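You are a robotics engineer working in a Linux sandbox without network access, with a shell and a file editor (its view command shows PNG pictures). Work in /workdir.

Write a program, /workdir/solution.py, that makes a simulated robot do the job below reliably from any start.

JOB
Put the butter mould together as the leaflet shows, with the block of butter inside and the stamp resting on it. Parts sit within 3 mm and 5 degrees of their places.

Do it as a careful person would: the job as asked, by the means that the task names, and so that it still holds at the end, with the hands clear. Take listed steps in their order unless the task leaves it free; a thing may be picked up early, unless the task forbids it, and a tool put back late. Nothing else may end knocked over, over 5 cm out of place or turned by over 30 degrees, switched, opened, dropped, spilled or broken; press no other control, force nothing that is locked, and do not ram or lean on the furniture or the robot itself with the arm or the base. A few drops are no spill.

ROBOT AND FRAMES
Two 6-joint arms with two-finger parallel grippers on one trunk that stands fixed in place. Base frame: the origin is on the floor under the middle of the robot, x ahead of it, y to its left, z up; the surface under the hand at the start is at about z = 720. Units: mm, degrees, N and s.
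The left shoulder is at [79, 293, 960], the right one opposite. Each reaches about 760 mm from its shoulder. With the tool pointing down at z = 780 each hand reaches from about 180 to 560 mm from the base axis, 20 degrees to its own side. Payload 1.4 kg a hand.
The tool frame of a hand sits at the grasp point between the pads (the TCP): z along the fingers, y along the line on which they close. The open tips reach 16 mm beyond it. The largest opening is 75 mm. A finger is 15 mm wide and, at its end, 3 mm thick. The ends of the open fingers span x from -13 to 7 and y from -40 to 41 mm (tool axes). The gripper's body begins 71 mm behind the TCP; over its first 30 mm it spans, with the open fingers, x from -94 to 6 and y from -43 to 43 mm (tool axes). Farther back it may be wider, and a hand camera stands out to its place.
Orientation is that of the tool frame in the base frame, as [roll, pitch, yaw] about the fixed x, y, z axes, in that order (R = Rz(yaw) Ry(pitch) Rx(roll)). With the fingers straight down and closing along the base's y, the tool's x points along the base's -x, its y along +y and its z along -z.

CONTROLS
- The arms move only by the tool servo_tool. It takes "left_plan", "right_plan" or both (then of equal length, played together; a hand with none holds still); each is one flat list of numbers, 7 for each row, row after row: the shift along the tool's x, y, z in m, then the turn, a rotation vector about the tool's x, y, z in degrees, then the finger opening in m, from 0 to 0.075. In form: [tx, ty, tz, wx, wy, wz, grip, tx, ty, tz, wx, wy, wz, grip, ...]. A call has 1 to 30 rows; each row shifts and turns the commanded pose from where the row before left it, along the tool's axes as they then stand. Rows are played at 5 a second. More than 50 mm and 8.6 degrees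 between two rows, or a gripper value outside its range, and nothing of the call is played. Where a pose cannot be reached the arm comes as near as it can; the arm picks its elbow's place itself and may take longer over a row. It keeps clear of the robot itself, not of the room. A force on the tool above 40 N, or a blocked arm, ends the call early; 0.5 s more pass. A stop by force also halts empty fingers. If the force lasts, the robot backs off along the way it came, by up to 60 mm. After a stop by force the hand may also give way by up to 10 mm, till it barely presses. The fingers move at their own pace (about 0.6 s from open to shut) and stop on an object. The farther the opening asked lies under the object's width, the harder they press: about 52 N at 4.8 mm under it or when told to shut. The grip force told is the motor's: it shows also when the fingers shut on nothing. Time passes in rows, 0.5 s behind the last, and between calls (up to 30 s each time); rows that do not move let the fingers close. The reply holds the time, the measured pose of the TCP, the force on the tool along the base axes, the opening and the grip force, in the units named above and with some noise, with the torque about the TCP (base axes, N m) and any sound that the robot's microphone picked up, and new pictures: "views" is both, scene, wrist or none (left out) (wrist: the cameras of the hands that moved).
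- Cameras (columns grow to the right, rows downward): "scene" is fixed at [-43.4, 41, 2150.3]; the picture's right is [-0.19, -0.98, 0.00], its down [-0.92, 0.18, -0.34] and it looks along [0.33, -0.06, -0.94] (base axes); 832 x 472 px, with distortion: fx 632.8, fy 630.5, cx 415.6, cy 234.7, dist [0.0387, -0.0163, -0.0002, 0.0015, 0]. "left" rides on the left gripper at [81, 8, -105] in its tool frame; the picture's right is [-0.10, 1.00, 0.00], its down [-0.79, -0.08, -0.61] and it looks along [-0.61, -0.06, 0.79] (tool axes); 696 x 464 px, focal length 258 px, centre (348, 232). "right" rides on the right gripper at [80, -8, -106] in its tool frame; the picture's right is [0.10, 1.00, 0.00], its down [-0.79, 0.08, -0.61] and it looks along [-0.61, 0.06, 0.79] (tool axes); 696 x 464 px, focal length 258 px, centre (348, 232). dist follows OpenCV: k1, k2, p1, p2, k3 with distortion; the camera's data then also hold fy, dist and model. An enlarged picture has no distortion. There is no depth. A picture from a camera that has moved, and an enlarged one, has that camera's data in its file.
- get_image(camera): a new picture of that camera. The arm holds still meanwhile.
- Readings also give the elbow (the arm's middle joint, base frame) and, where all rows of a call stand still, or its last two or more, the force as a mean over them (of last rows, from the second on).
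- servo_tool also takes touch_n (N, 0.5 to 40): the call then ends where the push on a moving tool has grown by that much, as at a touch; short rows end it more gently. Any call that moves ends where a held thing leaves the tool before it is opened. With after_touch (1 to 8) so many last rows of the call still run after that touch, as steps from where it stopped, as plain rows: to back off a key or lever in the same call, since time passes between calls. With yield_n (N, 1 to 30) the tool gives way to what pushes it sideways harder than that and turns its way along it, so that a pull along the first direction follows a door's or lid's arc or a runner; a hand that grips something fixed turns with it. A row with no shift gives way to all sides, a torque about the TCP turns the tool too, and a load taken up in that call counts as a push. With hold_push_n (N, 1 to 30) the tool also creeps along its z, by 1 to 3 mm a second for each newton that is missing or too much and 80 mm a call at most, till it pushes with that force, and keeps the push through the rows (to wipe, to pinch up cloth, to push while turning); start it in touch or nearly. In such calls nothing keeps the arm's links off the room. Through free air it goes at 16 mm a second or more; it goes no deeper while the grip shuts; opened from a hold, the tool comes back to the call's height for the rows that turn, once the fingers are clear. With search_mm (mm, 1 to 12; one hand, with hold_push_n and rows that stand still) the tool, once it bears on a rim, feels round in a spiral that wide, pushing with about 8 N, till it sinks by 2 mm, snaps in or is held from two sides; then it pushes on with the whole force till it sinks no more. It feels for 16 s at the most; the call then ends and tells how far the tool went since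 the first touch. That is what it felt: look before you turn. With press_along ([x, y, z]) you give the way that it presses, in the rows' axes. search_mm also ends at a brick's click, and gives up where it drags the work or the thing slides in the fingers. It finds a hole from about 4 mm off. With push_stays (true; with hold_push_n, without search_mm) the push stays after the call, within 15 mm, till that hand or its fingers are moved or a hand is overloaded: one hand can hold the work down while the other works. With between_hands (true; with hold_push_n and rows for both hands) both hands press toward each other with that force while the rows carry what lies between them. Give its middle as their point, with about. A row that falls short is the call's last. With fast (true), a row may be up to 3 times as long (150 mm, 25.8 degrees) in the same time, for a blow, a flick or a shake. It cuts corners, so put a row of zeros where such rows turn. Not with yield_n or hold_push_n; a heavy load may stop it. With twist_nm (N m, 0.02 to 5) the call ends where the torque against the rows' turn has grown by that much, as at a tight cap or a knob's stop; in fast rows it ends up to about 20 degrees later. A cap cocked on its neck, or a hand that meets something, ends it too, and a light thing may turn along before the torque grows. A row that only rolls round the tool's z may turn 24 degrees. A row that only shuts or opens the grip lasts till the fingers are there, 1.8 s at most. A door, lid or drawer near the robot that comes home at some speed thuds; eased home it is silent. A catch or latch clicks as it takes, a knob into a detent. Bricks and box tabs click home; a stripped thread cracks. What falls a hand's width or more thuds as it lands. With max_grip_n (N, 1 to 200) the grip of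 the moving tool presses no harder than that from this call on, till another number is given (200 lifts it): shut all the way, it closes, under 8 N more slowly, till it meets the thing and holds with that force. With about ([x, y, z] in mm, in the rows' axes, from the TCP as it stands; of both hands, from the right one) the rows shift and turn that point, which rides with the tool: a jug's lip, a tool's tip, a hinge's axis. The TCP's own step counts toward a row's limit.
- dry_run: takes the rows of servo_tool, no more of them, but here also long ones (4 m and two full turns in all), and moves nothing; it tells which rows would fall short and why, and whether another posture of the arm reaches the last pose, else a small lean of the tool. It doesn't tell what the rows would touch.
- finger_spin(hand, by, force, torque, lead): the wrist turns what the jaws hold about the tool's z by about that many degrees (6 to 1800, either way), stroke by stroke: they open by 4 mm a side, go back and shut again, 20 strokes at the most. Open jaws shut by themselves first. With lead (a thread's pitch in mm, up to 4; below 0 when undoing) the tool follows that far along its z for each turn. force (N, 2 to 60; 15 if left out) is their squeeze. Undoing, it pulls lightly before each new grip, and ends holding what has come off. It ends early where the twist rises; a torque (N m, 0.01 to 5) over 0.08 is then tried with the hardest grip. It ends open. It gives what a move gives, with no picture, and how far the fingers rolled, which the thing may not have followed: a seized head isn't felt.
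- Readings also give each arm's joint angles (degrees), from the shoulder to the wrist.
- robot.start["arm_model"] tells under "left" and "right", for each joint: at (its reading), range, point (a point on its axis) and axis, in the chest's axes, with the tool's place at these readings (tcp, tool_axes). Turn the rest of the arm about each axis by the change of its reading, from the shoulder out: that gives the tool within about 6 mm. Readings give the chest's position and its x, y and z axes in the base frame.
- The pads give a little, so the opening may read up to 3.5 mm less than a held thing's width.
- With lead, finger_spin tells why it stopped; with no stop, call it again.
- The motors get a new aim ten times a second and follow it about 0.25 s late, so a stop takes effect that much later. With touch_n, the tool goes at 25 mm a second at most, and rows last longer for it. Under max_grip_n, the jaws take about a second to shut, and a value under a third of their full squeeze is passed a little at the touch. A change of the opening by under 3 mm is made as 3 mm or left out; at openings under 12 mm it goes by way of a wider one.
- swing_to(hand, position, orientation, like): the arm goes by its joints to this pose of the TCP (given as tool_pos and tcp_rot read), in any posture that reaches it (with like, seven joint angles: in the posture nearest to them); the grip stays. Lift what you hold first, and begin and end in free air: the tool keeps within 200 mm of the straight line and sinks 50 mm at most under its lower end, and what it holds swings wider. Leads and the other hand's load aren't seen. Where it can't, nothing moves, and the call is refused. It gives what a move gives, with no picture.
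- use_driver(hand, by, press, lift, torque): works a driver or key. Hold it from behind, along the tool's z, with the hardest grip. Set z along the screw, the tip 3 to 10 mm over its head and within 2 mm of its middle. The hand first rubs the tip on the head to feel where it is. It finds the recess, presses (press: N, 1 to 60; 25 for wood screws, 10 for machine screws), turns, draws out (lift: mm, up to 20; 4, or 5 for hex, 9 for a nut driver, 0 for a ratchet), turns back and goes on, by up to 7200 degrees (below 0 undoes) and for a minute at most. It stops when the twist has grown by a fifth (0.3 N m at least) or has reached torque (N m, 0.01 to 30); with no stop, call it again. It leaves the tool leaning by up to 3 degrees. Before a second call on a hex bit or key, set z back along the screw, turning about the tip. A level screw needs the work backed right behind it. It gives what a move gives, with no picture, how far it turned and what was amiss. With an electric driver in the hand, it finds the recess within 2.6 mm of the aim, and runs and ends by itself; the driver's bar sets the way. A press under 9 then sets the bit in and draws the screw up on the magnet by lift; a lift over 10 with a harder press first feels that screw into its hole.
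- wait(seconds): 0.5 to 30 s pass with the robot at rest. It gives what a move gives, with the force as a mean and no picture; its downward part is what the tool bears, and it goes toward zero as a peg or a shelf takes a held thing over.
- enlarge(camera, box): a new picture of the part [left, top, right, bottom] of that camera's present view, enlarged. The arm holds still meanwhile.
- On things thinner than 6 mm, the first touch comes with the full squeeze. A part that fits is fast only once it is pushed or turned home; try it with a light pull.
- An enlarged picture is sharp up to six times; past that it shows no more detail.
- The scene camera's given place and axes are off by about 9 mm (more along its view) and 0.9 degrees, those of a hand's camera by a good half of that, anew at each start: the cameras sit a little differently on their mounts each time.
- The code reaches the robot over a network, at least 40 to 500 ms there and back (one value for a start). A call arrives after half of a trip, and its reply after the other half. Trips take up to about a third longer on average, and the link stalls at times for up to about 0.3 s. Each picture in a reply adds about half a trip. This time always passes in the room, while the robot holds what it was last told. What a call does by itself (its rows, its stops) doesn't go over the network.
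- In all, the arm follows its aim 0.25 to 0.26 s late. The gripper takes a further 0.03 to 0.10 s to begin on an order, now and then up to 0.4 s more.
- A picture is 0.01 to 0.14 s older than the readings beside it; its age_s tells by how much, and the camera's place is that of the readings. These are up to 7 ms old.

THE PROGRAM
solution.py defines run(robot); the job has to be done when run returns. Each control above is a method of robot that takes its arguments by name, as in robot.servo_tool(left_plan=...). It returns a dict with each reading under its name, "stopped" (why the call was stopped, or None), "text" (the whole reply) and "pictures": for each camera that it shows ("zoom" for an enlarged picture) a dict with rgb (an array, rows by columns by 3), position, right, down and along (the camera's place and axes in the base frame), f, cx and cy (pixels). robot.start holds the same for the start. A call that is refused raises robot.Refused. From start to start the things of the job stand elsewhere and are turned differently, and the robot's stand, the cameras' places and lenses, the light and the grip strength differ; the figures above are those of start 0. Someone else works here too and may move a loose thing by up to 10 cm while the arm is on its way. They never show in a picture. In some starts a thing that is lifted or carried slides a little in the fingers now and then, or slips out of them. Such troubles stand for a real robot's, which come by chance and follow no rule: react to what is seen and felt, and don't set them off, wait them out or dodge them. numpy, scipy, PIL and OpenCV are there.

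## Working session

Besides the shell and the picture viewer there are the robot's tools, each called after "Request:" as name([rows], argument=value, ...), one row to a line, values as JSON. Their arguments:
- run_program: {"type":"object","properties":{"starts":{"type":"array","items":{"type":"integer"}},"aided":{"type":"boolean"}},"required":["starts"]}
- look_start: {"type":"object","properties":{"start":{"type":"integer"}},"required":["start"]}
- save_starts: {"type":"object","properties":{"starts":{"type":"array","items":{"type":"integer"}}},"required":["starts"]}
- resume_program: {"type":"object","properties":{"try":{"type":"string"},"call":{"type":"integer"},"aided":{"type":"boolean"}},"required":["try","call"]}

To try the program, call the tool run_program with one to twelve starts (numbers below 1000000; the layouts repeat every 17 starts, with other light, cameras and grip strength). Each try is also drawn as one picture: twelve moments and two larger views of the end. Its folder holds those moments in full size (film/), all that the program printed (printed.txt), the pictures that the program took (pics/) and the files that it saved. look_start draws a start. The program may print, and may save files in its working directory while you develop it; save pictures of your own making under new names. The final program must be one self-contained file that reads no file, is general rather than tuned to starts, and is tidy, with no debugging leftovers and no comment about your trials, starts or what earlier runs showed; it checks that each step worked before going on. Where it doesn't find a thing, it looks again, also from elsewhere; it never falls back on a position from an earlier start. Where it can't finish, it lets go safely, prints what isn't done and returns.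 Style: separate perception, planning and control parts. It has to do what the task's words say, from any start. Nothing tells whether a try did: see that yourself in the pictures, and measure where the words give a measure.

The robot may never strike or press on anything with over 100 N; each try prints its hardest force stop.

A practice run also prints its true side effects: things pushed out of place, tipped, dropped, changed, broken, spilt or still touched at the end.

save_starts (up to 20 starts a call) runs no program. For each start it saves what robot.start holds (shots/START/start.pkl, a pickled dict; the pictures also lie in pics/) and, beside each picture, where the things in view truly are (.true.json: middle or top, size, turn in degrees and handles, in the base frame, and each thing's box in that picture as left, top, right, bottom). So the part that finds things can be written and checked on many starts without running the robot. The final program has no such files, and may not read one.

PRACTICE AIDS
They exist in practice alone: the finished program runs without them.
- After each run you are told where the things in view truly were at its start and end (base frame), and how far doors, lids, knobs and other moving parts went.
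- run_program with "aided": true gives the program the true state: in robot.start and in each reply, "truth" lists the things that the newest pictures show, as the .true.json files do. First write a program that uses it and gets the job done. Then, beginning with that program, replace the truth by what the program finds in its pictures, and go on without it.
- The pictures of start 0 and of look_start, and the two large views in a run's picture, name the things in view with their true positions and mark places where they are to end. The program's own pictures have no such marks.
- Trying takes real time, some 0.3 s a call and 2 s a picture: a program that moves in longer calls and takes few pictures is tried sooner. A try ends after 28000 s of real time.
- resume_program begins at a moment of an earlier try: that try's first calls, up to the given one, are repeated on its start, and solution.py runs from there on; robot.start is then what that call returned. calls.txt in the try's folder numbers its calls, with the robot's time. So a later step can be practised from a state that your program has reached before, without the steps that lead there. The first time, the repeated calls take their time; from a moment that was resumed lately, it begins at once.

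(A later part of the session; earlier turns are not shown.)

View /tmp/m.jpg

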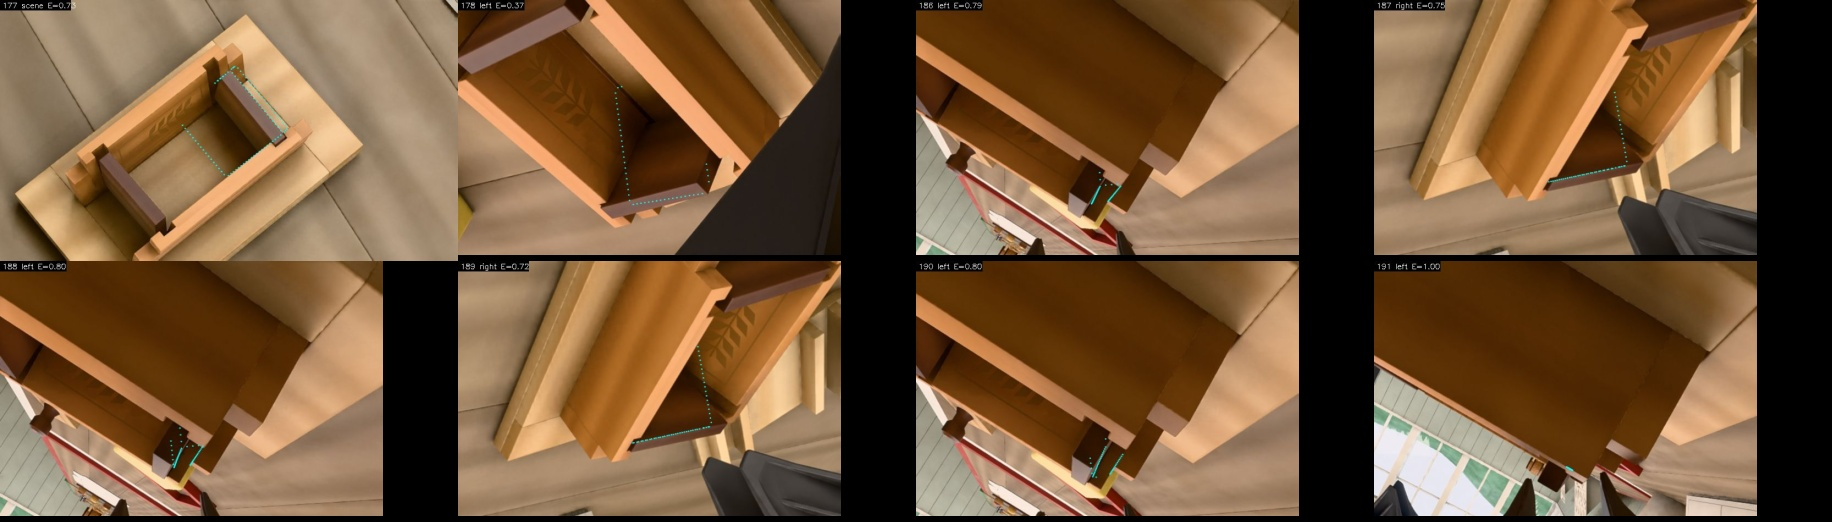

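```bash
cd /workdir && wc -l src/*.py && ls runs | tail -20 && cat src/90_job.py
```

```text
    10 src/00_head.py
   105 src/10_geometry.py
    78 src/20_shape.py
    56 src/22_linkage.py
    52 src/24_hand.py
    30 src/25_room.py
   199 src/26_parts.py
   275 src/30_fit.py
   185 src/35_detect.py
   444 src/40_world.py
    69 src/60_routes.py
   395 src/62_plan.py
   127 src/70_arm.py
   343 src/80_skills.py
   116 src/90_job.py
  2484 total
032_start19
032_start21
032_start26
033_start0
033_start11
033_start26
034_start10
034_start15
035_start2
036_start1
037_start41
037_start45
037_start46
037_start47
037_start48
037_start50
038_start41
038_start48
038_start50
038_start52
# ----------------------------------------------------------------------------
# The job
# ----------------------------------------------------------------------------

class Job:
    """Works through the leaflet's steps, and starts anew from what it sees when one goes wrong."""

    MOST_CARRIES, MOST_REPEATS = 50, 5

    def __init__(self, robot):
        self.robot, self.skills, self.mishaps = robot, Skills(robot), collections.Counter()
        self.world, self.planner = self.skills.world, self.skills.planner
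        self.uncalibrated = [side for side in self.world.hands if not self.world.calibrate(self.world.cameras[side])]
        self.unsettled, self.in_doubt, self.tries = True, True, 0
        self.troubles = (Mishap, robot.Refused, np.linalg.LinAlgError)

    def run(self):
        for _ in range(self.MOST_CARRIES):
            try:
                if not self._advance():
                    break
            except self.troubles as mishap:
                print(f"Trouble: {mishap}")
                self.unsettled, self.in_doubt = True, self.in_doubt or not isinstance(mishap, Surprise)
                stage = str(mishap), len(self.world.loose_parts())
                self.mishaps[stage] += 1
                if self.mishaps[stage] > self.MOST_REPEATS:
                    break
        self._withdraw()
        self._report()

    def _advance(self):
        """Makes the next carry; tells whether there was one to make."""
        if self.unsettled:
            self._step_back()
        self._locate()
        held = self.world.held()
        self.tries = self.tries + 1 if held else 0
        carry = self.planner.onward(held, may_seat=self.tries < 2) if held else self.planner.next_carry()
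        if carry is None:
            self.skills.inspect()
            return False
        if not np.isfinite(carry.cost):
            for part in self.world.loose_parts():
                if part.handled and part is not held:
                    self.world.lose(part)
            raise Mishap("no hand has a way to make the next step")
        if not held:
            self._begin(carry)
        if self.world.held():
            self.skills.deliver(carry)
        return True

    def _begin(self, carry):
        try:
            (self.skills.shove if carry.held is None else self.skills.take)(carry)
        except Mishap as mishap:
            if not isinstance(mishap, Surprise):
                self.planner.discourage(carry)
            raise

    def _step_back(self):
        """Frees the hands from whatever they were doing; a part stays in the fingers."""
        held = self.world.held()
        if held and not held.kind.fit:
            self.skills.let_go(held)
        for side in self.world.hands:
            self.skills.rise(side)
        for side, arm in self.skills.arms.items():
            if arm.adrift:
                self.skills.park(side)
        self.unsettled = False

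    def _missing(self):
        return [thing for thing in self.world.lost() if thing is self.world.base or thing.kind.fit or self.world.borne_by(thing)]

    def _locate(self):
        """Checks all places after a mishap, and finds what is lost: from the posts, then from one lookout after another."""
        world, skills = self.world, self.skills
        if not self._missing() and (world.held() or not self.in_doubt):
            return
        skills.park_both()
        self.in_doubt = False
        self.uncalibrated = [side for side in self.uncalibrated if not world.calibrate(world.whole_view(side))]
        world.survey()
        for posture, side in itertools.product(LOOKOUTS, world.hands):
            if self._missing():
                skills.park(other(side))
                skills.travel(side, posture)
                world.survey()
        world.note_ground()
        if self._missing():
            raise Mishap(f"the {self._missing()[0].name} is nowhere to be seen")

    def _withdraw(self):
        """Puts down what is still held and takes both hands clear."""
        for last_try in (False, False, True, True):
            try:
                self._step_back()
                held = self.world.held()
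                carry = held and self.planner.onward(held, may_seat=False)
                if carry and np.isfinite(carry.cost) and not last_try:
                    self.skills.deliver(carry)
                elif held:
                    self.skills.set_down(held)
                return self.skills.park_both()
            except self.troubles as mishap:
                print(f"Trouble: {mishap}")

    def _report(self):
        undone = [part.name for part in self.world.loose_parts()]
        print("Not in place: " + ", ".join(undone) if undone else "The mould is put together.")


def run(robot):
    Job(robot).run()
```

```bash
cd /workdir && cat src/80_skills.py
```

```text
class Mishap(Exception):
    """A step did not go as planned."""


class Surprise(Mishap):
    """A step was given up because things are not as its plan took them to be."""


class Skills:
    """What the hands can do, each step with its check."""

    ATTEMPTS = 5        # to get a part into its seat with one hold
    STRONG = 200.0      # no limit on the grip
    LEAST_SQUEEZE = 1.6     # N: enough to carry the butter
    BITES = (1.55, 2.55, 3.55, 4.55)    # how far under a soft thing's width the fingers are sent, one try after another

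    def __init__(self, robot):
        self.arms = {side: Arm(robot, side) for side in ("left", "right")}
        self.world = World(robot, self.arms)
        self.router, self.planner, self.held_width = Router(self.world), Planner(self.world), 0.0

    # Moving

    def _follow(self, side, path, speed=30.0, free=True):
        arm, hand = self.arms[side], self.world.hands[side]
        done = arm.follow(np.array(path) - hand.link.value, speed, free)
        self.world.follow_arm(arm, not free)
        for load in self.world.borne_by(hand):
            if hand.width < 0.6 * self.held_width or arm.squeeze < 0.4 * self.LEAST_SQUEEZE:
                self.world.lose(load)
                raise Mishap(f"the {load.name} left the fingers")
        if not done:
            raise Mishap(f"the {side} arm was stopped: {arm.reply['stopped'] or 'out of reach'}")

    def travel(self, side, goal):
        path = self.router.route(side, goal)
        if path is None:
            raise Mishap(f"the {side} arm has no free way")
        self._follow(side, path)

    def _travel_to(self, side, tool):
        self.travel(side, self.router.within_reach(side, tool))

    def park(self, side):
        arm = self.arms[side]
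        if np.abs(self.world.hands[side].joints - POST).max() > 8:
            self.travel(side, POST)
        if arm.adrift:
            arm.anchor()
            self.world.follow_arm(arm, False)

    def park_both(self):
        for hand in sorted(self.world.hands.values(), key=lambda hand: len(self.world.borne_by(hand))):
            self.park(hand.name)

    def _glide(self, side, tools, speed=8.0, free=False):
        """Moves the tool on straight lines through some poses."""
        tools, dense = [self.world.hands[side].pose] + list(tools), []
        for start, end in zip(tools, tools[1:]):
            count = 1 + int(np.linalg.norm(end[:3, 3] - start[:3, 3]) / 25)
            dense += [between(start, end, (step + 1) / count) for step in range(count)]
        self._follow(side, self.router.within_reach(side, np.array(dense)), speed, free)

    def _settle(self, side, tool, point, tolerance, free=True):
        """Comes down to a pose from just above, again until a point on the tool is within tolerance."""
        hand, bias = self.world.hands[side], np.zeros(3)
        wanted = apply(hand.linkage.forward(self.router.within_reach(side, tool)), point)
        for again in range(5):
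            path = self.router.within_reach(side, shift(*-bias) @ shift(z=(10, 0)) @ tool)
            if again:
                self._follow(side, path[:1], 5)
            self._follow(side, path, 5, free)
            miss = (apply(hand.pose, point) - wanted) * (1, 1, 0.6 * free)
            if np.linalg.norm(miss) < tolerance:
                return
            bias += 0.0 if free else 0.5 * miss

    def _grip(self, side, opening, force=STRONG):
        self.arms[side].grip(float(opening), force)
        self.world.follow_arm(self.arms[side], False)

    def _close(self, side, kind, width):
        """Shuts the fingers on a thing, on a soft one just far enough to hold it; tells whether they have it."""
        arm = self.arms[side]
        for opening in width - np.array(self.BITES) if kind.soft else [0]:
            self._grip(side, opening, kind.force)
            if abs(arm.width - width + 1) < 4 and arm.squeeze > self.LEAST_SQUEEZE:
                return True
            self._grip(side, min(width + kind.play, FULL_OPENING))
        return False

    def _open(self, hand, opening, force):
        """Opens the fingers. Where they spread against something, they come off it and go a little higher."""
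        for _ in range(3):
            self._grip(hand.name, opening)
            if hand.width > opening - 2:
                return
            self._grip(hand.name, max(hand.width - 3, 0), force)
            self._glide(hand.name, [shift(z=4) @ hand.pose], 5)

    def rise(self, side):
        """Takes a hand, with whatever it holds, straight up from the work."""
        hand = self.world.hands[side]
        if not self.world.borne_by(hand) and hand.width < 6:
            self._grip(side, 10)
        if hand.pose[2, 3] < TABLE + 160:
            self._glide(side, [shift(z=TABLE + 170 - hand.pose[2, 3]) @ hand.pose])

    # Looking

    def _see(self, side, thing):
        """Brings the belief about a thing up to date; a thing that is not found near its place is lost."""
        world, place, held = self.world, thing.root.pose, thing is self.world.held()
        for camera, factor in ((side, 0), (side, 12), (other(side), 5)):
            world.loosen(thing.root, factor)
            support = world.look(camera, world.family(thing))[thing] or 0
            if not held and offset(thing.root.pose, place)[0] > 20:
                world.lose(thing.root)
                raise Surprise(f"the {thing.root.name} has moved")
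            if support > (world.GOOD_FIT if factor else world.SURE_FIT):
                return
        if not held:
            world.lose(thing)
        raise Surprise(f"the {thing.name} is not where it was")

    def _see_mould(self, side, part, seat):
        """Looks at a part and the mould with both hands' cameras; gives the part's supports."""
        world, base = self.world, self.world.base
        things = list(dict.fromkeys(world.family(base) + [part]))
        focus = np.vstack([part.corners, apply(base.pose @ seat, part.shape.corners)])
        looks = [world.look(other(side), things, np.vstack([focus, base.corners])), world.look(side, things, focus)]
        if max(look[base] or 0 for look in looks) < world.GOOD_FIT:
            self._see(side, base)
        return [look[part] for look in looks if look[part] is not None]

    def _see_held(self, side, part, seat, doubt):
        """Looks at a held part and the mould, both of which may have shifted."""
        self.world.loosen(part, doubt)
        self.world.jostle(self.world.base, doubt)
        if max(self._see_mould(side, part, seat), default=0) < self.world.SURE_FIT:
            self._see(side, part)

    def inspect(self):
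        """Takes the hands away and makes sure that every part that shows is still in its seat."""
        world = self.world
        self.park_both()
        world.jostle(world.base, 2)
        self._see("left", world.base)
        looks = [world.look(camera, world.family(world.base)) for camera in world.cameras]
        for part in world.borne_by(world.base):
            if max((look[part] for look in looks if look[part] is not None), default=1) < world.GOOD_FIT:
                world.lose(part)
                raise Mishap(f"the {part.name} is not in its seat")

    # Taking and letting go

    def _reach_for(self, carry, opening):
        """Brings an open hand down to its pose on a thing, by sight; gives the twist by which it is off."""
        world, thing, side = self.world, carry.thing, carry.side
        hand, planned = world.hands[side], thing.pose

        def tool(share=0.0):
            return hover(thing.pose @ carry.taken, share)

        def see():
            self._see(side, thing)
            if (offset(thing.pose, planned) > (30, 15)).any():
                raise Surprise(f"the {thing.name} lies otherwise than thought")

        if thing is not world.held():
            self.park(other(side))
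        if thing.kind.soft:
            self._grip(side, 0)     # the fingers move in whole millimetres, which count exactly from here
        self._grip(side, opening)
        self._travel_to(side, tool(1))
        world.jostle(thing, 3)
        if thing.handled and thing.kind.reversible and thing.parent is None:
            world.confirm(thing, [side, other(side)])
        see()
        self._glide(side, [tool(0.5)], 12, free=True)
        see()
        for tolerance in (3.5, 4.5, 6):
            self._settle(side, tool(0.38), PAD, np.clip(0.3 * (hand.width - carry.width), 1.4, 2.0))
            self._glide(side, [tool()], 6)
            see()
            found = to_twist(inverse(tool()) @ hand.pose)
            if math.hypot(0.7 * found[0], found[2]) < tolerance:
                return found
            self._glide(side, [tool(0.38)], 6)
        raise Mishap(f"the fingers did not get down to the {thing.name}")

    def shove(self, carry):
        """Pushes a part along with the fingertips; it then has to be found anew."""
        part, hand, move = carry.thing, self.world.hands[carry.side], carry.place @ inverse(carry.thing.pose)
        self._reach_for(carry, carry.width)
        goal, part.handled = move @ part.pose @ carry.taken, True
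        self.world.lose(part)
        self._glide(hand.name, [goal], 6)
        self._glide(hand.name, [hover(hand.pose)])

    def take(self, carry):
        """Closes a hand on a thing; a part is then lifted clear, or left by the other hand if that has it."""
        world, thing, side, giver = self.world, carry.thing, carry.side, carry.thing.parent
        hand, found = world.hands[side], self._reach_for(carry, min(carry.width + thing.kind.play, FULL_OPENING))
        if not self._close(side, thing.kind, carry.width):
            raise Mishap(f"the fingers did not close on the {thing.name}")
        self.held_width, bearers = hand.width, {one.root for one in world.touching(thing)}
        world.put(thing, hand, inverse(carry.held @ from_twist(found * (1, 0, 1, 0, 1, 0))), thing.kind.hold, 2)
        if not thing.kind.fit:
            return
        if isinstance(giver, Hand):
            self._grip(giver.name, FULL_OPENING)
            self._glide(giver.name, [giver.pose @ shift(z=-60)])
        else:
            self._glide(side, [shift(z=self.planner.lift(thing)) @ hand.pose], 6)
        for bearer in bearers:
            world.jostle(bearer, 2)
        self._see(side, thing)

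    def let_go(self, thing, parent=None):
        """Opens the hand that holds a thing and backs it off. The thing is then borne by `parent`, or by the table."""
        world, hand = self.world, thing.parent
        self.arms[hand.name].relax()
        self._open(hand, release_opening(hand.width + 2), thing.kind.force)
        if parent:
            world.put(thing, parent, inverse(parent.pose) @ thing.pose, LEANING, 2)
        else:
            world.put(thing, None, lying_pose(thing.kind, thing.pose), LYING, 4)
        self._glide(hand.name, [shift(z=22) @ hand.pose @ shift(z=-25)])

    # Putting down

    def deliver(self, carry):
        """Brings a held thing to its seat, to the other hand or to its place on the table."""
        if carry.seat is not None:
            return self._insert(carry.thing, carry.side, carry.seat)
        thing, side = carry.thing, carry.side
        if carry.sequel:
            self.park(other(side))
            self._travel_to(side, carry.place @ inverse(thing.link.value))
            self.take(carry.sequel)
            return self.deliver(carry.sequel)
        if thing.kind.fit:
            self._travel_to(side, shift(z=Planner.LIFT + 10) @ carry.place @ inverse(thing.link.value))
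            self.world.loosen(thing, 2)
            self.world.look(side, [thing] + self.world.known_near(thing))
            self._glide(side, shift(z=(8, -5)) @ carry.place @ inverse(thing.link.value), 5)
        else:
            self._glide(side, slide_path(thing.pose, carry.place) @ inverse(thing.link.value))
        self.let_go(thing)
        self._see(side, thing)

    def set_down(self, part):
        """Lowers a part onto whatever is under it, and lets it go."""
        hand, depths = part.parent, np.arange(2, 500, 2)
        balls = np.vstack([placed_balls(part.pose, part.shape.balls), hand_balls(hand.pose, hand.width)])
        gaps = clearance(placed_balls(shift(z=-depths), balls), [TABLE_SOLID] + self.world.solids([part]))
        self._glide(hand.name, [shift(z=-depths[np.argmax(gaps < 0)]) @ hand.pose])
        self.let_go(part)

    def _tool_for(self, part, place):
        """The tool's pose that brings a held part to a place in the base's frame."""
        return self.world.base.pose @ place @ inverse(part.link.value)

    def _height(self, part, seat, pick=max):
        """How far the corners of a part lie above where they would in a seat: at the most, or at the least."""
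        return pick(apply(inverse(seat) @ inverse(self.world.base.pose) @ part.pose, part.shape.corners)[:, 2]
                    - part.shape.corners[:, 2])

    def _insert(self, part, side, seat):
        world, fit = self.world, part.kind.fit
        self.park(other(side))
        self._travel_to(side, self._tool_for(part, shift(z=fit.rim + 32) @ seat))
        for attempt in range(self.ATTEMPTS):
            self._see_held(side, part, seat, 2.5)
            ways = self.planner.entries(part, seat)
            if not ways:
                break
            landing, *steps = ways[attempt % len(ways)][1]
            self._land(part, side, seat, landing)
            self._feel_along(part, side, seat, steps)
            if self._push_home(part, side, seat) and self._centre(part, side, seat):
                self.let_go(part, world.base)
                return self._check_seated(part, side, seat)
            self._glide(side, [shift(z=fit.rim + 22 - self._height(part, seat, min)) @ world.hands[side].pose], 6)
        raise Mishap(f"the {part.name} does not go in as it is held")

    def _land(self, part, side, seat, step):
        """Sets a part's leading corner lightly into the gap that it is to enter."""
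        for height in (13, 0, 0, 0):
            self._settle(side, self._tool_for(part, shift(z=height) @ step.place), apply(part.link.value, step.point),
                         2.0 if height else 1.0, free=height > 0)
            self._see_held(side, part, seat, 0.3)
            miss = apply(inverse(self.world.base.pose) @ part.pose, step.point) - apply(step.place, step.point)
            if not height and np.linalg.norm(miss * (1, 1, 0.15)) < 1.5:
                return

    def _feel_along(self, part, side, seat, steps):
        """Takes a part through some steps in which it bears on the mould, and then looks where both have got to."""
        linkage, axes, path = part.parent.linkage, self.world.base.pose[:3, :3], []
        for step in steps:
            joints = self.router.within_reach(side, self._tool_for(part, step.place))
            path.append(joints + linkage.give(joints, apply(part.link.value, step.point), axes @ step.force))
        self._follow(side, path, 5, free=False)
        self._see_held(side, part, seat, 2.0)

    def _push_home(self, part, side, seat):
        """Lowers a part that has entered the mould, rocking it where it sticks; tells whether it got there."""
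        fit, last = part.kind.fit, self.planner.release_height(part, seat)
        height, stalls, stuck = self._height(part, seat), 0, False
        while height > 1.1 * last + 2.5:
            if height > fit.rim - 3.5 or stalls > 2:
                return False
            self._feel_along(part, side, seat, lowering_steps(fit, seat, height, last, stuck))
            before, height = height, self._height(part, seat)
            stuck = height > before - 3
            stalls += stuck
        return True

    def _centre(self, part, side, seat):
        """Brings a part that has room to spare to the middle of its seat; tells whether it is still home."""
        for _ in range(3 * part.kind.fit.roomy):
            x, y, height = apply(inverse(self.world.base.pose @ seat), part.pose[:3, 3])
            if math.hypot(x, y) < 1.3:
                break
            self._settle(side, self._tool_for(part, shift(z=height) @ seat), part.link.value[:3, 3], 0.8, free=False)
            self._see_held(side, part, seat, 0.3)
        return self._push_home(part, side, seat)

    def _check_seated(self, part, side, seat):
        """Makes sure that a released part lies in its seat; otherwise notes where it does lie."""
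        world, released = self.world, shift(z=-part.kind.fit.drop) @ part.link.value
        world.jostle(world.base, 1.5)
        world.put_in_seat(part, seat)
        if np.mean(self._see_mould(side, part, seat) or 0) > world.SURE_FIT:
            return
        world.put(part, world.base, released, LEANING, 3)
        seen = max(self._see_mould(side, part, seat), default=0) > world.GOOD_FIT
        if seen and is_seated(part.link.value, seat):
            return world.put_in_seat(part, seat)
        if not seen:
            world.lose(part)
        raise Mishap(f"the {part.name} is not in its seat")
```

```bash
cd /workdir && cat src/40_world.py
```

```text
class JointLink(Link):
    """An arm. Its value is how far the true joint angles lie from the readings."""

    def __init__(self, linkage, reading):
        super().__init__(np.zeros(6))
        self.linkage, self.reading = linkage, reading

    def matrix(self):
        return self.linkage.forward(self.reading + self.value)

    def basis(self):
        return self.linkage.jacobian(self.reading + self.value)

    def moved(self, value, change):
        return value + change


class Hand(Body):
    """What is believed about one arm and its fingers."""

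    def __init__(self, side, link):
        super().__init__(side, None, link)
        self.linkage, self.width = link.linkage, FULL_OPENING

    @property
    def joints(self):
        return self.link.reading + self.link.value

    def solids(self, with_camera=True):
        return arm_solids(self.linkage, self.joints, self.width, with_camera)


# How freely a thing can shift (mm) and turn (degrees) where it is.
LYING = np.array([1, 1, 0.05, 0.02, 0.02, 0.6])
LEANING = np.array([1, 1, 1, 1.5, 1.5, 1])
TUMBLED = np.array([1, 1, 1, 2, 2, 2])
RACKED = np.array([1.5, 0.6, 0.15, 0.8, 0.15, 0.4])


class Thing(Body):
    """A thing of the job. Its parent is the hand, rack or base that bears it; None for the table."""

    def __init__(self, kind, link):
        super().__init__(kind.name, kind.shape, link)
        self.kind, self.freedom, self.seat, self.groove_votes = kind, LYING, None, 0.0
        self.lost, self.handled = True, False
        self.trail = np.zeros(3), np.inf    # where it was last known to be, and how far from there it is looked for

    @property
    def root(self):
        return self.parent if isinstance(self.parent, Thing) else self

    @property
    def solid(self):
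        return self.pose, self.shape.solid

    @property
    def corners(self):
        return apply(self.pose, self.shape.corners)

    @property
    def pivot(self):
        """The axes, in its own frame, to which its freedom refers."""
        if isinstance(self.parent, Hand):
            return inverse(self.link.value) @ shift(*PAD)
        return np.eye(4) if self.parent else pose(self.link.value[:3, :3].T)


def lying_pose(kind, place):
    """The pose on the table into which a thing sinks from a pose just over it."""
    rest = max(kind.rests, key=lambda rest: (place @ inverse(rest))[2, 2])
    level = place @ inverse(rest)
    return shift(level[0, 3], level[1, 3], TABLE) @ turn("z", heading(level)) @ rest


def is_seated(place, seat):
    return (offset(place, seat) < (3, 4)).all()


def grounded(shape, place):
    """A pose over the origin with the same rotation, and the shape's lowest corner at height 0."""
    rotation = pose(place[:3, :3])
    return shift(z=-apply(rotation, shape.corners)[:, 2].min()) @ rotation


def camera_pose(picture):
    left, _, right = np.linalg.svd(np.array([picture["right"], picture["down"], picture["along"]], float).T)
    return pose(left @ right, picture["position"])


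class World:
    """Where the things, the hands and the cameras are believed to be."""

    JOINT_ERROR = np.array([0.8, 1.2, 1.5, 2.2, 2.2, 2.2])
    GOOD_FIT, SURE_FIT, CLEAR_FIT, PLAIN_FIT = 0.5, 0.68, 0.75, 0.82
    FINEST_PIXEL = 0.28

    def __init__(self, robot, arms):
        self.robot, self.belief, self.rng = robot, Belief(), np.random.default_rng(0)
        pictures = robot.start["pictures"]
        chains = {"scene": [self.belief.add(Link(camera_pose(pictures["scene"])), (8, 8, 16, 1, 1, 1))]}
        self.hands, self.things, self.ground = {}, [], np.zeros((0, 3))
        for side, arm in arms.items():
            link = self.belief.add(JointLink(arm.linkage, arm.joints), self.JOINT_ERROR)
            mount = Link(inverse(link.matrix()) @ camera_pose(pictures[side]))
            self.hands[side], chains[side] = Hand(side, link), [link, self.belief.add(mount, (4, 4, 7, 0.4, 0.4, 0.4))]
        self.cameras = {name: View(name, pictures[name], chain) for name, chain in chains.items()}
        for kind in (BASE, LONG_RACK, SHORT_RACK, HOOP, LEAFLET, BUTTER, STAMP, SLAB):
            thing = self._add(kind)
            if kind in RACKS:
                board, spacing = RACKS[kind]
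                for sign in (1, -1):
                    self.put(self._add(board), thing, shift(0, sign * spacing, RACK_FLOOR), RACKED, 1.5)
        self.base = self.all(BASE)[0]

    # What is where

    def _add(self, kind):
        self.things.append(Thing(kind, self.belief.add(Link(np.eye(4)), np.zeros(6))))
        return self.things[-1]

    def all(self, kind):
        return [thing for thing in self.things if thing.kind is kind]

    def known(self):
        return [thing for thing in self.things if not thing.root.lost]

    def lost(self):
        return [thing for thing in self.things if thing.lost]

    def borne_by(self, body):
        return [thing for thing in self.things if thing.parent is body]

    def held(self):
        return next((thing for thing in self.things if isinstance(thing.parent, Hand)), None)

    def known_near(self, thing):
        """The other things that can show in a close picture of one."""
        return [one for one in self.known() if one is not thing and np.linalg.norm((one.pose - thing.pose)[:3, 3]) < 180]

    def touching(self, thing):
        balls = placed_balls(thing.pose, thing.shape.balls)
        return [one for one in self.known() if one is not thing and clearance(balls, [one.solid]) < 6]

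    def family(self, thing):
        """A thing with what it stands in, and whatever else stands in that."""
        return [thing.root] + self.borne_by(thing.root)

    def loose_parts(self):
        """The parts that are not in their seats, in the order of the steps."""
        return [part for kind in STEPS for part in self.all(kind) if part.seat is None]

    def open_seats(self, kind):
        taken = [part.seat for part in self.all(kind)]
        return [index for index, seat in enumerate(kind.fit.seats) if not any(a is b for a in seat for b in taken)]

    def solids(self, without=()):
        return [thing.solid for thing in self.known() if thing not in without]

    def occluders(self, camera, without=()):
        return self.solids(without) + [solid for side, hand in self.hands.items() for solid in hand.solids(side != camera)]

    def put(self, thing, parent, place, freedom, doubt=1.0):
        """Notes that a thing now lies at about `place` in its parent's frame."""
        thing.parent, thing.freedom, thing.lost, thing.seat = parent, np.asarray(freedom), False, None
        thing.shape, thing.handled = thing.kind.shape, thing.handled or bool(thing.kind.fit) and isinstance(parent, Hand)
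        if thing.kind.soft and isinstance(parent, Hand):
            thing.shape = thing.shape.squeezed(np.abs(place[1, :3]).argmax(), parent.width)
        self.belief.reset(thing.link, place)
        self.loosen(thing, doubt)

    def put_in_seat(self, part, seat):
        self.put(part, self.base, seat, part.kind.fit.slack)
        part.seat = seat

    def _note_if_seated(self, thing):
        """Allows for a part that has fallen, or was left, in a seat."""
        for index in self.open_seats(thing.kind) if thing.handled and not self.base.lost else ():
            for seat in thing.kind.fit.seats[index]:
                if is_seated(inverse(self.base.pose) @ thing.pose, seat):
                    self.put_in_seat(thing, seat)

    def turn_over(self, thing, axis, degrees):
        """Turns a thing's model about its middle; all that is known of its place is kept."""
        self.belief.attach(thing.link, thing.shape.turned(axis, degrees))
        self.loosen(thing, 1)

    def lose(self, thing):
        thing.trail = thing.pose[:3, 3], 200.0
        thing.parent, thing.lost, thing.seat = None, True, None
        for member in self.family(thing):
            member.groove_votes *= member.seat is not None

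    def loosen(self, thing, factor):
        self.belief.loosen(thing.link, factor * thing.freedom, thing.pivot)

    def jostle(self, thing, factor):
        """Allows for a thing having been pushed about, along with what is seated in it."""
        self.loosen(thing.root, factor)
        for member in self.borne_by(thing.root):
            if member.seat is None:
                self.loosen(member, 0.5)
            else:
                self.put_in_seat(member, member.seat)

    def follow_arm(self, arm, strained):
        """Takes an arm's new readings; the joints' errors change with its posture and its load."""
        hand = self.hands[arm.side]
        travel = np.abs(arm.joints - hand.link.reading)
        if travel.max() > 0.15:
            share = 0.1 + 0.1 * strained + 0.004 * (travel + travel.max())
            self.belief.loosen(hand.link, self.JOINT_ERROR * np.minimum(share, 0.6))
        hand.link.reading, hand.width = arm.joints, arm.width

    def note_ground(self):
        """Remembers where things have stood: between those places the table is known to be."""
        corners = np.vstack([self.ground] + [thing.corners for thing in self.known() if thing.parent is None])
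        self.ground = corners[corners[:, 2] < TABLE + 15]

    # Pictures

    def whole_view(self, camera):
        return View(camera, self.robot.get_image(camera=camera)["pictures"][camera], self.cameras[camera].chain)

    def close_view(self, camera, points, margin):
        """A new view, enlarged on some points with `margin` mm round them; None if they are out of sight."""
        whole = self.cameras[camera]
        seen = apply(inverse(whole.pose), points)
        pixels, pixel_size = whole.pixels(seen), max(np.median(seen[:, 2]), 50) / whole.focal[0]
        pad = 4 + margin / pixel_size
        low, high = np.maximum(pixels.min(axis=0) - pad, 0), np.minimum(pixels.max(axis=0) + pad, whole.size)
        if (high - low).min() < 8 or seen[:, 2].max() < 50:
            return None
        size = np.maximum(high - low, whole.size * np.clip(self.FINEST_PIXEL / pixel_size, 1 / 6, 1))
        low = np.clip((low + high - size) / 2, 0, whole.size - size)
        reply = self.robot.enlarge(camera=camera, box=[int(edge) for edge in np.r_[low, low + size]])
        return View(camera, reply["pictures"]["zoom"], whole.chain)

    def calibrate(self, view):
        """Finds how a hand's camera sits on its mount, from the fingers that it sees."""
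        hand, prior = self.hands[view.camera], self.belief.save()
        fingers = Body("fingers", FingerOutline(hand.width), hand.link)
        (share, _), = fit_edges(self.belief, view, [fingers], list, self.rng)
        if share < self.SURE_FIT:
            self.belief.restore(prior)
        self.belief.loosen(view.chain[1], (0.3, 0.3, 0.4, 0.1, 0.1, 0.1))
        return share >= self.SURE_FIT

    def _fit_once(self, view, things):
        supports, prior = {}, self.belief.save()
        while things:
            results = fit_edges(self.belief, view, things, lambda: self.occluders(view.camera), self.rng)
            supports.update({thing: share if count >= 15 else None for thing, (share, count) in zip(things, results)})
            good = [thing for thing in things if supports[thing] is None or supports[thing] >= self.GOOD_FIT]
            if len(good) == len(things):
                break
            self.belief.restore(prior)
            things = good
        return supports

    def fit(self, view, things):
        """Fits things to a view. Gives each one's support, or None where too little of it is in sight.

        Things that fit badly get a second chance with more freedom.
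        """
        self.belief.loosen(view.chain[-1], (0.05, 0.05, 0.05, 0.02, 0.02, 0.02))
        prior = self.belief.save()
        supports = self._fit_once(view, things)
        doubtful = [thing for thing in things if supports[thing] is not None and supports[thing] < self.SURE_FIT]
        if doubtful:
            first = self.belief.save()
            self.belief.restore(prior)
            for thing in doubtful:
                self.loosen(thing, 5)
            if view.camera in self.hands:
                self.belief.loosen(view.chain[0], 0.3 * self.JOINT_ERROR)
            second = self._fit_once(view, things)
            gains = {thing: (second[thing] or 0) - support for thing, support in supports.items() if support is not None}
            if sum(gains.values()) > 0.15 and any((second[thing] or 0) > self.SURE_FIT for thing in doubtful):
                return second
            self.belief.restore(first)
        return supports

    def _view_of(self, camera, things, focus=None):
        """A close view of some things, or of some points among them, as wide as the doubt about their places needs."""
        doubt = max(self.belief.spread(thing.chain, self.cameras[camera].chain)[:3].max() for thing in things)
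        focus = np.vstack([thing.corners for thing in things]) if focus is None else focus
        return self.close_view(camera, focus, 8 + 2 * doubt)

    def look(self, camera, things, focus=None):
        """Takes a close picture of some things and brings the belief up to date with it."""
        view = self._view_of(camera, things, focus)
        if view is None:
            return dict.fromkeys(things)
        supports = self.fit(view, things)
        for thing in things:
            if thing.kind is SIDE_BOARD and thing is not self.held() and (supports[thing] or 0) > self.GOOD_FIT:
                self._check_grooves(view, thing)
        return supports

    def _check_grooves(self, view, board):
        """Turns a side board's model round if the pictures, taken together, show the grooves on its other face."""
        board.groove_votes += groove_evidence(view, board.pose, self.occluders(view.camera, [board]))
        if board.groove_votes < -2:
            board.groove_votes *= -1
            self.turn_over(board, "z", 180)
            board.seat = None

    # Searching

    def colour_views(self, cameras):
        return [ColourMaps(self.whole_view(camera), self.occluders(camera)) for camera in cameras]

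    def _template(self, thing, rest):
        return Template([(thing.kind, rest)] + [(one.kind, rest @ one.link.value) for one in self.borne_by(thing)], self.rng)

    def _standing_places(self, thing, pictures):
        rest = thing.kind.rests[0]
        template, ranked = self._template(thing, rest), []
        for colours in pictures:
            colours.discount(self.occluders(colours.view.camera))
            ranked += [(score, (colours, place @ rest)) for score, place in template.likely_places(colours, self.rng)]
        return [candidate for score, candidate in sorted(ranked, key=lambda pair: -pair[0]) if score > 0.5]

    def _tumbled_places(self, part, pictures):
        layers = [([TABLE_SOLID], TABLE_TOP)] + [([one.solid], one.kind.material) for one in self.known() if one is not part]
        silhouettes = [Silhouette(colours, layers + [(self.occluders(colours.view.camera, self.things), WHITE)])
                       for colours in pictures]
        return tumbled_places(part.kind, silhouettes, *part.trail, self.rng)

    def _candidates(self, thing, pictures):
        """What the colours suggest for a lost thing: the picture, a pose, and the thing's freedom there."""
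        if not thing.handled:
            for source, place in distinct(self._standing_places(thing, pictures), thing.shape)[:6]:
                yield source, place, LEANING if thing.kind in (BUTTER, LEAFLET) else LYING
        elif thing.kind is BUTTER and not self.base.lost:
            yield pictures[0], self.base.pose @ BUTTER.fit.seats[0][0], 0.3 * LYING
        if thing.kind.fit and len(pictures) > 1:
            for source, place in distinct(self._tumbled_places(thing, pictures), thing.shape)[:8]:
                yield source, place, TUMBLED

    def _rating(self, thing, colours, supports):
        """How well the edges and the colours of a picture bear out a thing on the table; None if it is out of sight."""
        family, rest = self.family(thing), grounded(thing.shape, thing.pose)
        shares = [supports[member] for member in family if supports[member] is not None]
        match = self._template(thing, rest).match(colours, thing.pose @ inverse(rest), [member.solid for member in family],
                                                  self.occluders(colours.view.camera, family))
        return math.sqrt(np.mean(shares) * match) if shares and match is not None else None

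    def _try_place(self, thing, source, place, freedom, pictures):
        """Fits a thing to all pictures, beginning at a place that one of them suggests; rates the outcome."""
        family, ratings = self.family(thing), []
        self.put(thing, None, place, freedom, 5)
        self.belief.loosen(thing.link, (80, 80, 0, 0, 0, 4), thing.pivot)
        self.belief.sighted(thing.chain, source.view.chain, 5 + np.ptp(thing.shape.corners) / 60)
        for colours in sorted(pictures, key=lambda picture: picture is not source):
            prior = self.belief.save()
            rating = self._rating(thing, colours, self._fit_once(colours.view, family))
            ratings += [] if rating is None else [rating]
            if not ratings or ratings[0] < self.GOOD_FIT:
                return 0.0
            if colours is not source and (rating or 0) < self.SURE_FIT:
                self.belief.restore(prior)
        room = clearance(placed_balls(thing.pose, thing.shape.balls), self.solids(family))
        return (sum(ratings) + 0.5 * self.SURE_FIT) / (len(ratings) + 0.5) if room > -6 else 0.0

    def confirm(self, thing, cameras):
        """Rates a find on close pictures. These also tell it from poses that look the same from afar, and if it lies flat."""
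        family, found, trials = self.family(thing), (thing.freedom, self.belief.save()), []
        views = list(filter(None, (self._view_of(camera, family) for camera in cameras)))
        for twin, flat in itertools.product((None, *thing.kind.twins), {False, thing.freedom is TUMBLED}):
            thing.freedom = found[0]
            self.belief.restore(found[1])
            if twin:
                self.turn_over(thing, *twin)
            if thing.kind.reversible and thing.pose[:3, 2] @ (-0.5, 0, 1) < -0.1:
                self.turn_over(thing, "y", 180)
            if flat and (offset(lying_pose(thing.kind, thing.pose), thing.pose) > (18, 12)).any():
                continue
            if flat:
                self.put(thing, None, lying_pose(thing.kind, thing.pose), LYING, 5)
            supports = [share for share in (self.fit(view, family)[thing] for view in views) if share is not None] or [0]
            favour = abs(thing.pose[2, 2]) * (0.03 if thing.handled else 0.4) + 0.05 * flat + 0.02 * (not twin)
            trials.append((np.mean(supports) + favour, np.mean(sorted(supports)[-2:]), thing.freedom, self.belief.save()))
        _, support, thing.freedom, state = max(trials, key=lambda trial: trial[0])
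        self.belief.restore(state)
        return support

    def find(self, thing, pictures, least=0.0):
        """Looks for a lost thing in pictures of one moment."""
        prior, trials = self.belief.save(), []
        for source, place, freedom in self._candidates(thing, pictures):
            rating = self._try_place(thing, source, place, freedom, pictures)
            trials.append((rating, source, freedom, self.belief.save()))
            self.belief.restore(prior)
            if rating > self.PLAIN_FIT:
                break
        least_afar, least_close = (self.GOOD_FIT, self.CLEAR_FIT) if thing.handled else (self.SURE_FIT, self.GOOD_FIT)
        for rating, source, thing.freedom, state in sorted(trials, key=lambda trial: -trial[0])[:2]:
            self.belief.restore(state)
            cameras = [colours.view.camera for colours in pictures if thing.kind.fit or colours is source]
            if rating > max(least, least_afar) and self.confirm(thing, cameras) > least_close:
                self._note_if_seated(thing)
                return True
        self.belief.restore(prior)
        thing.lost, thing.trail = True, (thing.trail[0], 1.15 * thing.trail[1])
        return False

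    def _line_up(self, colours):
        """Fits a picture to the known things and rates them. If they don't fit, what was learnt of the arm is dropped."""
        view, known = colours.view, self.known()
        for last_try in (view.camera not in self.hands, True):
            prior, supports = self.belief.save(), self.fit(view, known)
            ratings = {thing: self._rating(thing, colours, supports) for thing in known if thing.parent is None}
            ratings = {thing: rating for thing, rating in ratings.items() if rating is not None}
            if ratings and np.percentile(list(ratings.values()), 75) > self.CLEAR_FIT:
                return ratings
            self.belief.restore(prior)
            if last_try or not ratings:
                return {}
            self.belief.reset(view.chain[0], np.zeros(6))
            self.belief.loosen(view.chain[0], self.JOINT_ERROR)

    def _reconsider(self, thing, pictures, ratings):
        """Gives up a place that no picture bears out. One that they bear out only fairly well may yield to a better."""
        if np.mean(ratings) > self.PLAIN_FIT - 0.04:
            return
        freedom = thing.freedom
        self.lose(thing)
        if max(ratings) > self.GOOD_FIT and not self.find(thing, pictures, np.mean(ratings) + 0.05):
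            thing.freedom, thing.lost = freedom, False

    def survey(self):
        """Checks the known things and finds what it can. The scene camera's plain finds line the other cameras up."""
        pictures = self.colour_views(self.cameras)
        for thing in self.lost():
            if thing.kind in (BASE, HOOP, *RACKS):
                self.find(thing, pictures[:1], self.CLEAR_FIT)
        ratings = [self._line_up(colours) for colours in pictures]
        for thing in self.known():
            self._reconsider(thing, pictures, [each[thing] for each in ratings if thing in each] or [1])
        for thing in self.lost():
            self.find(thing, pictures)
        return pictures
```

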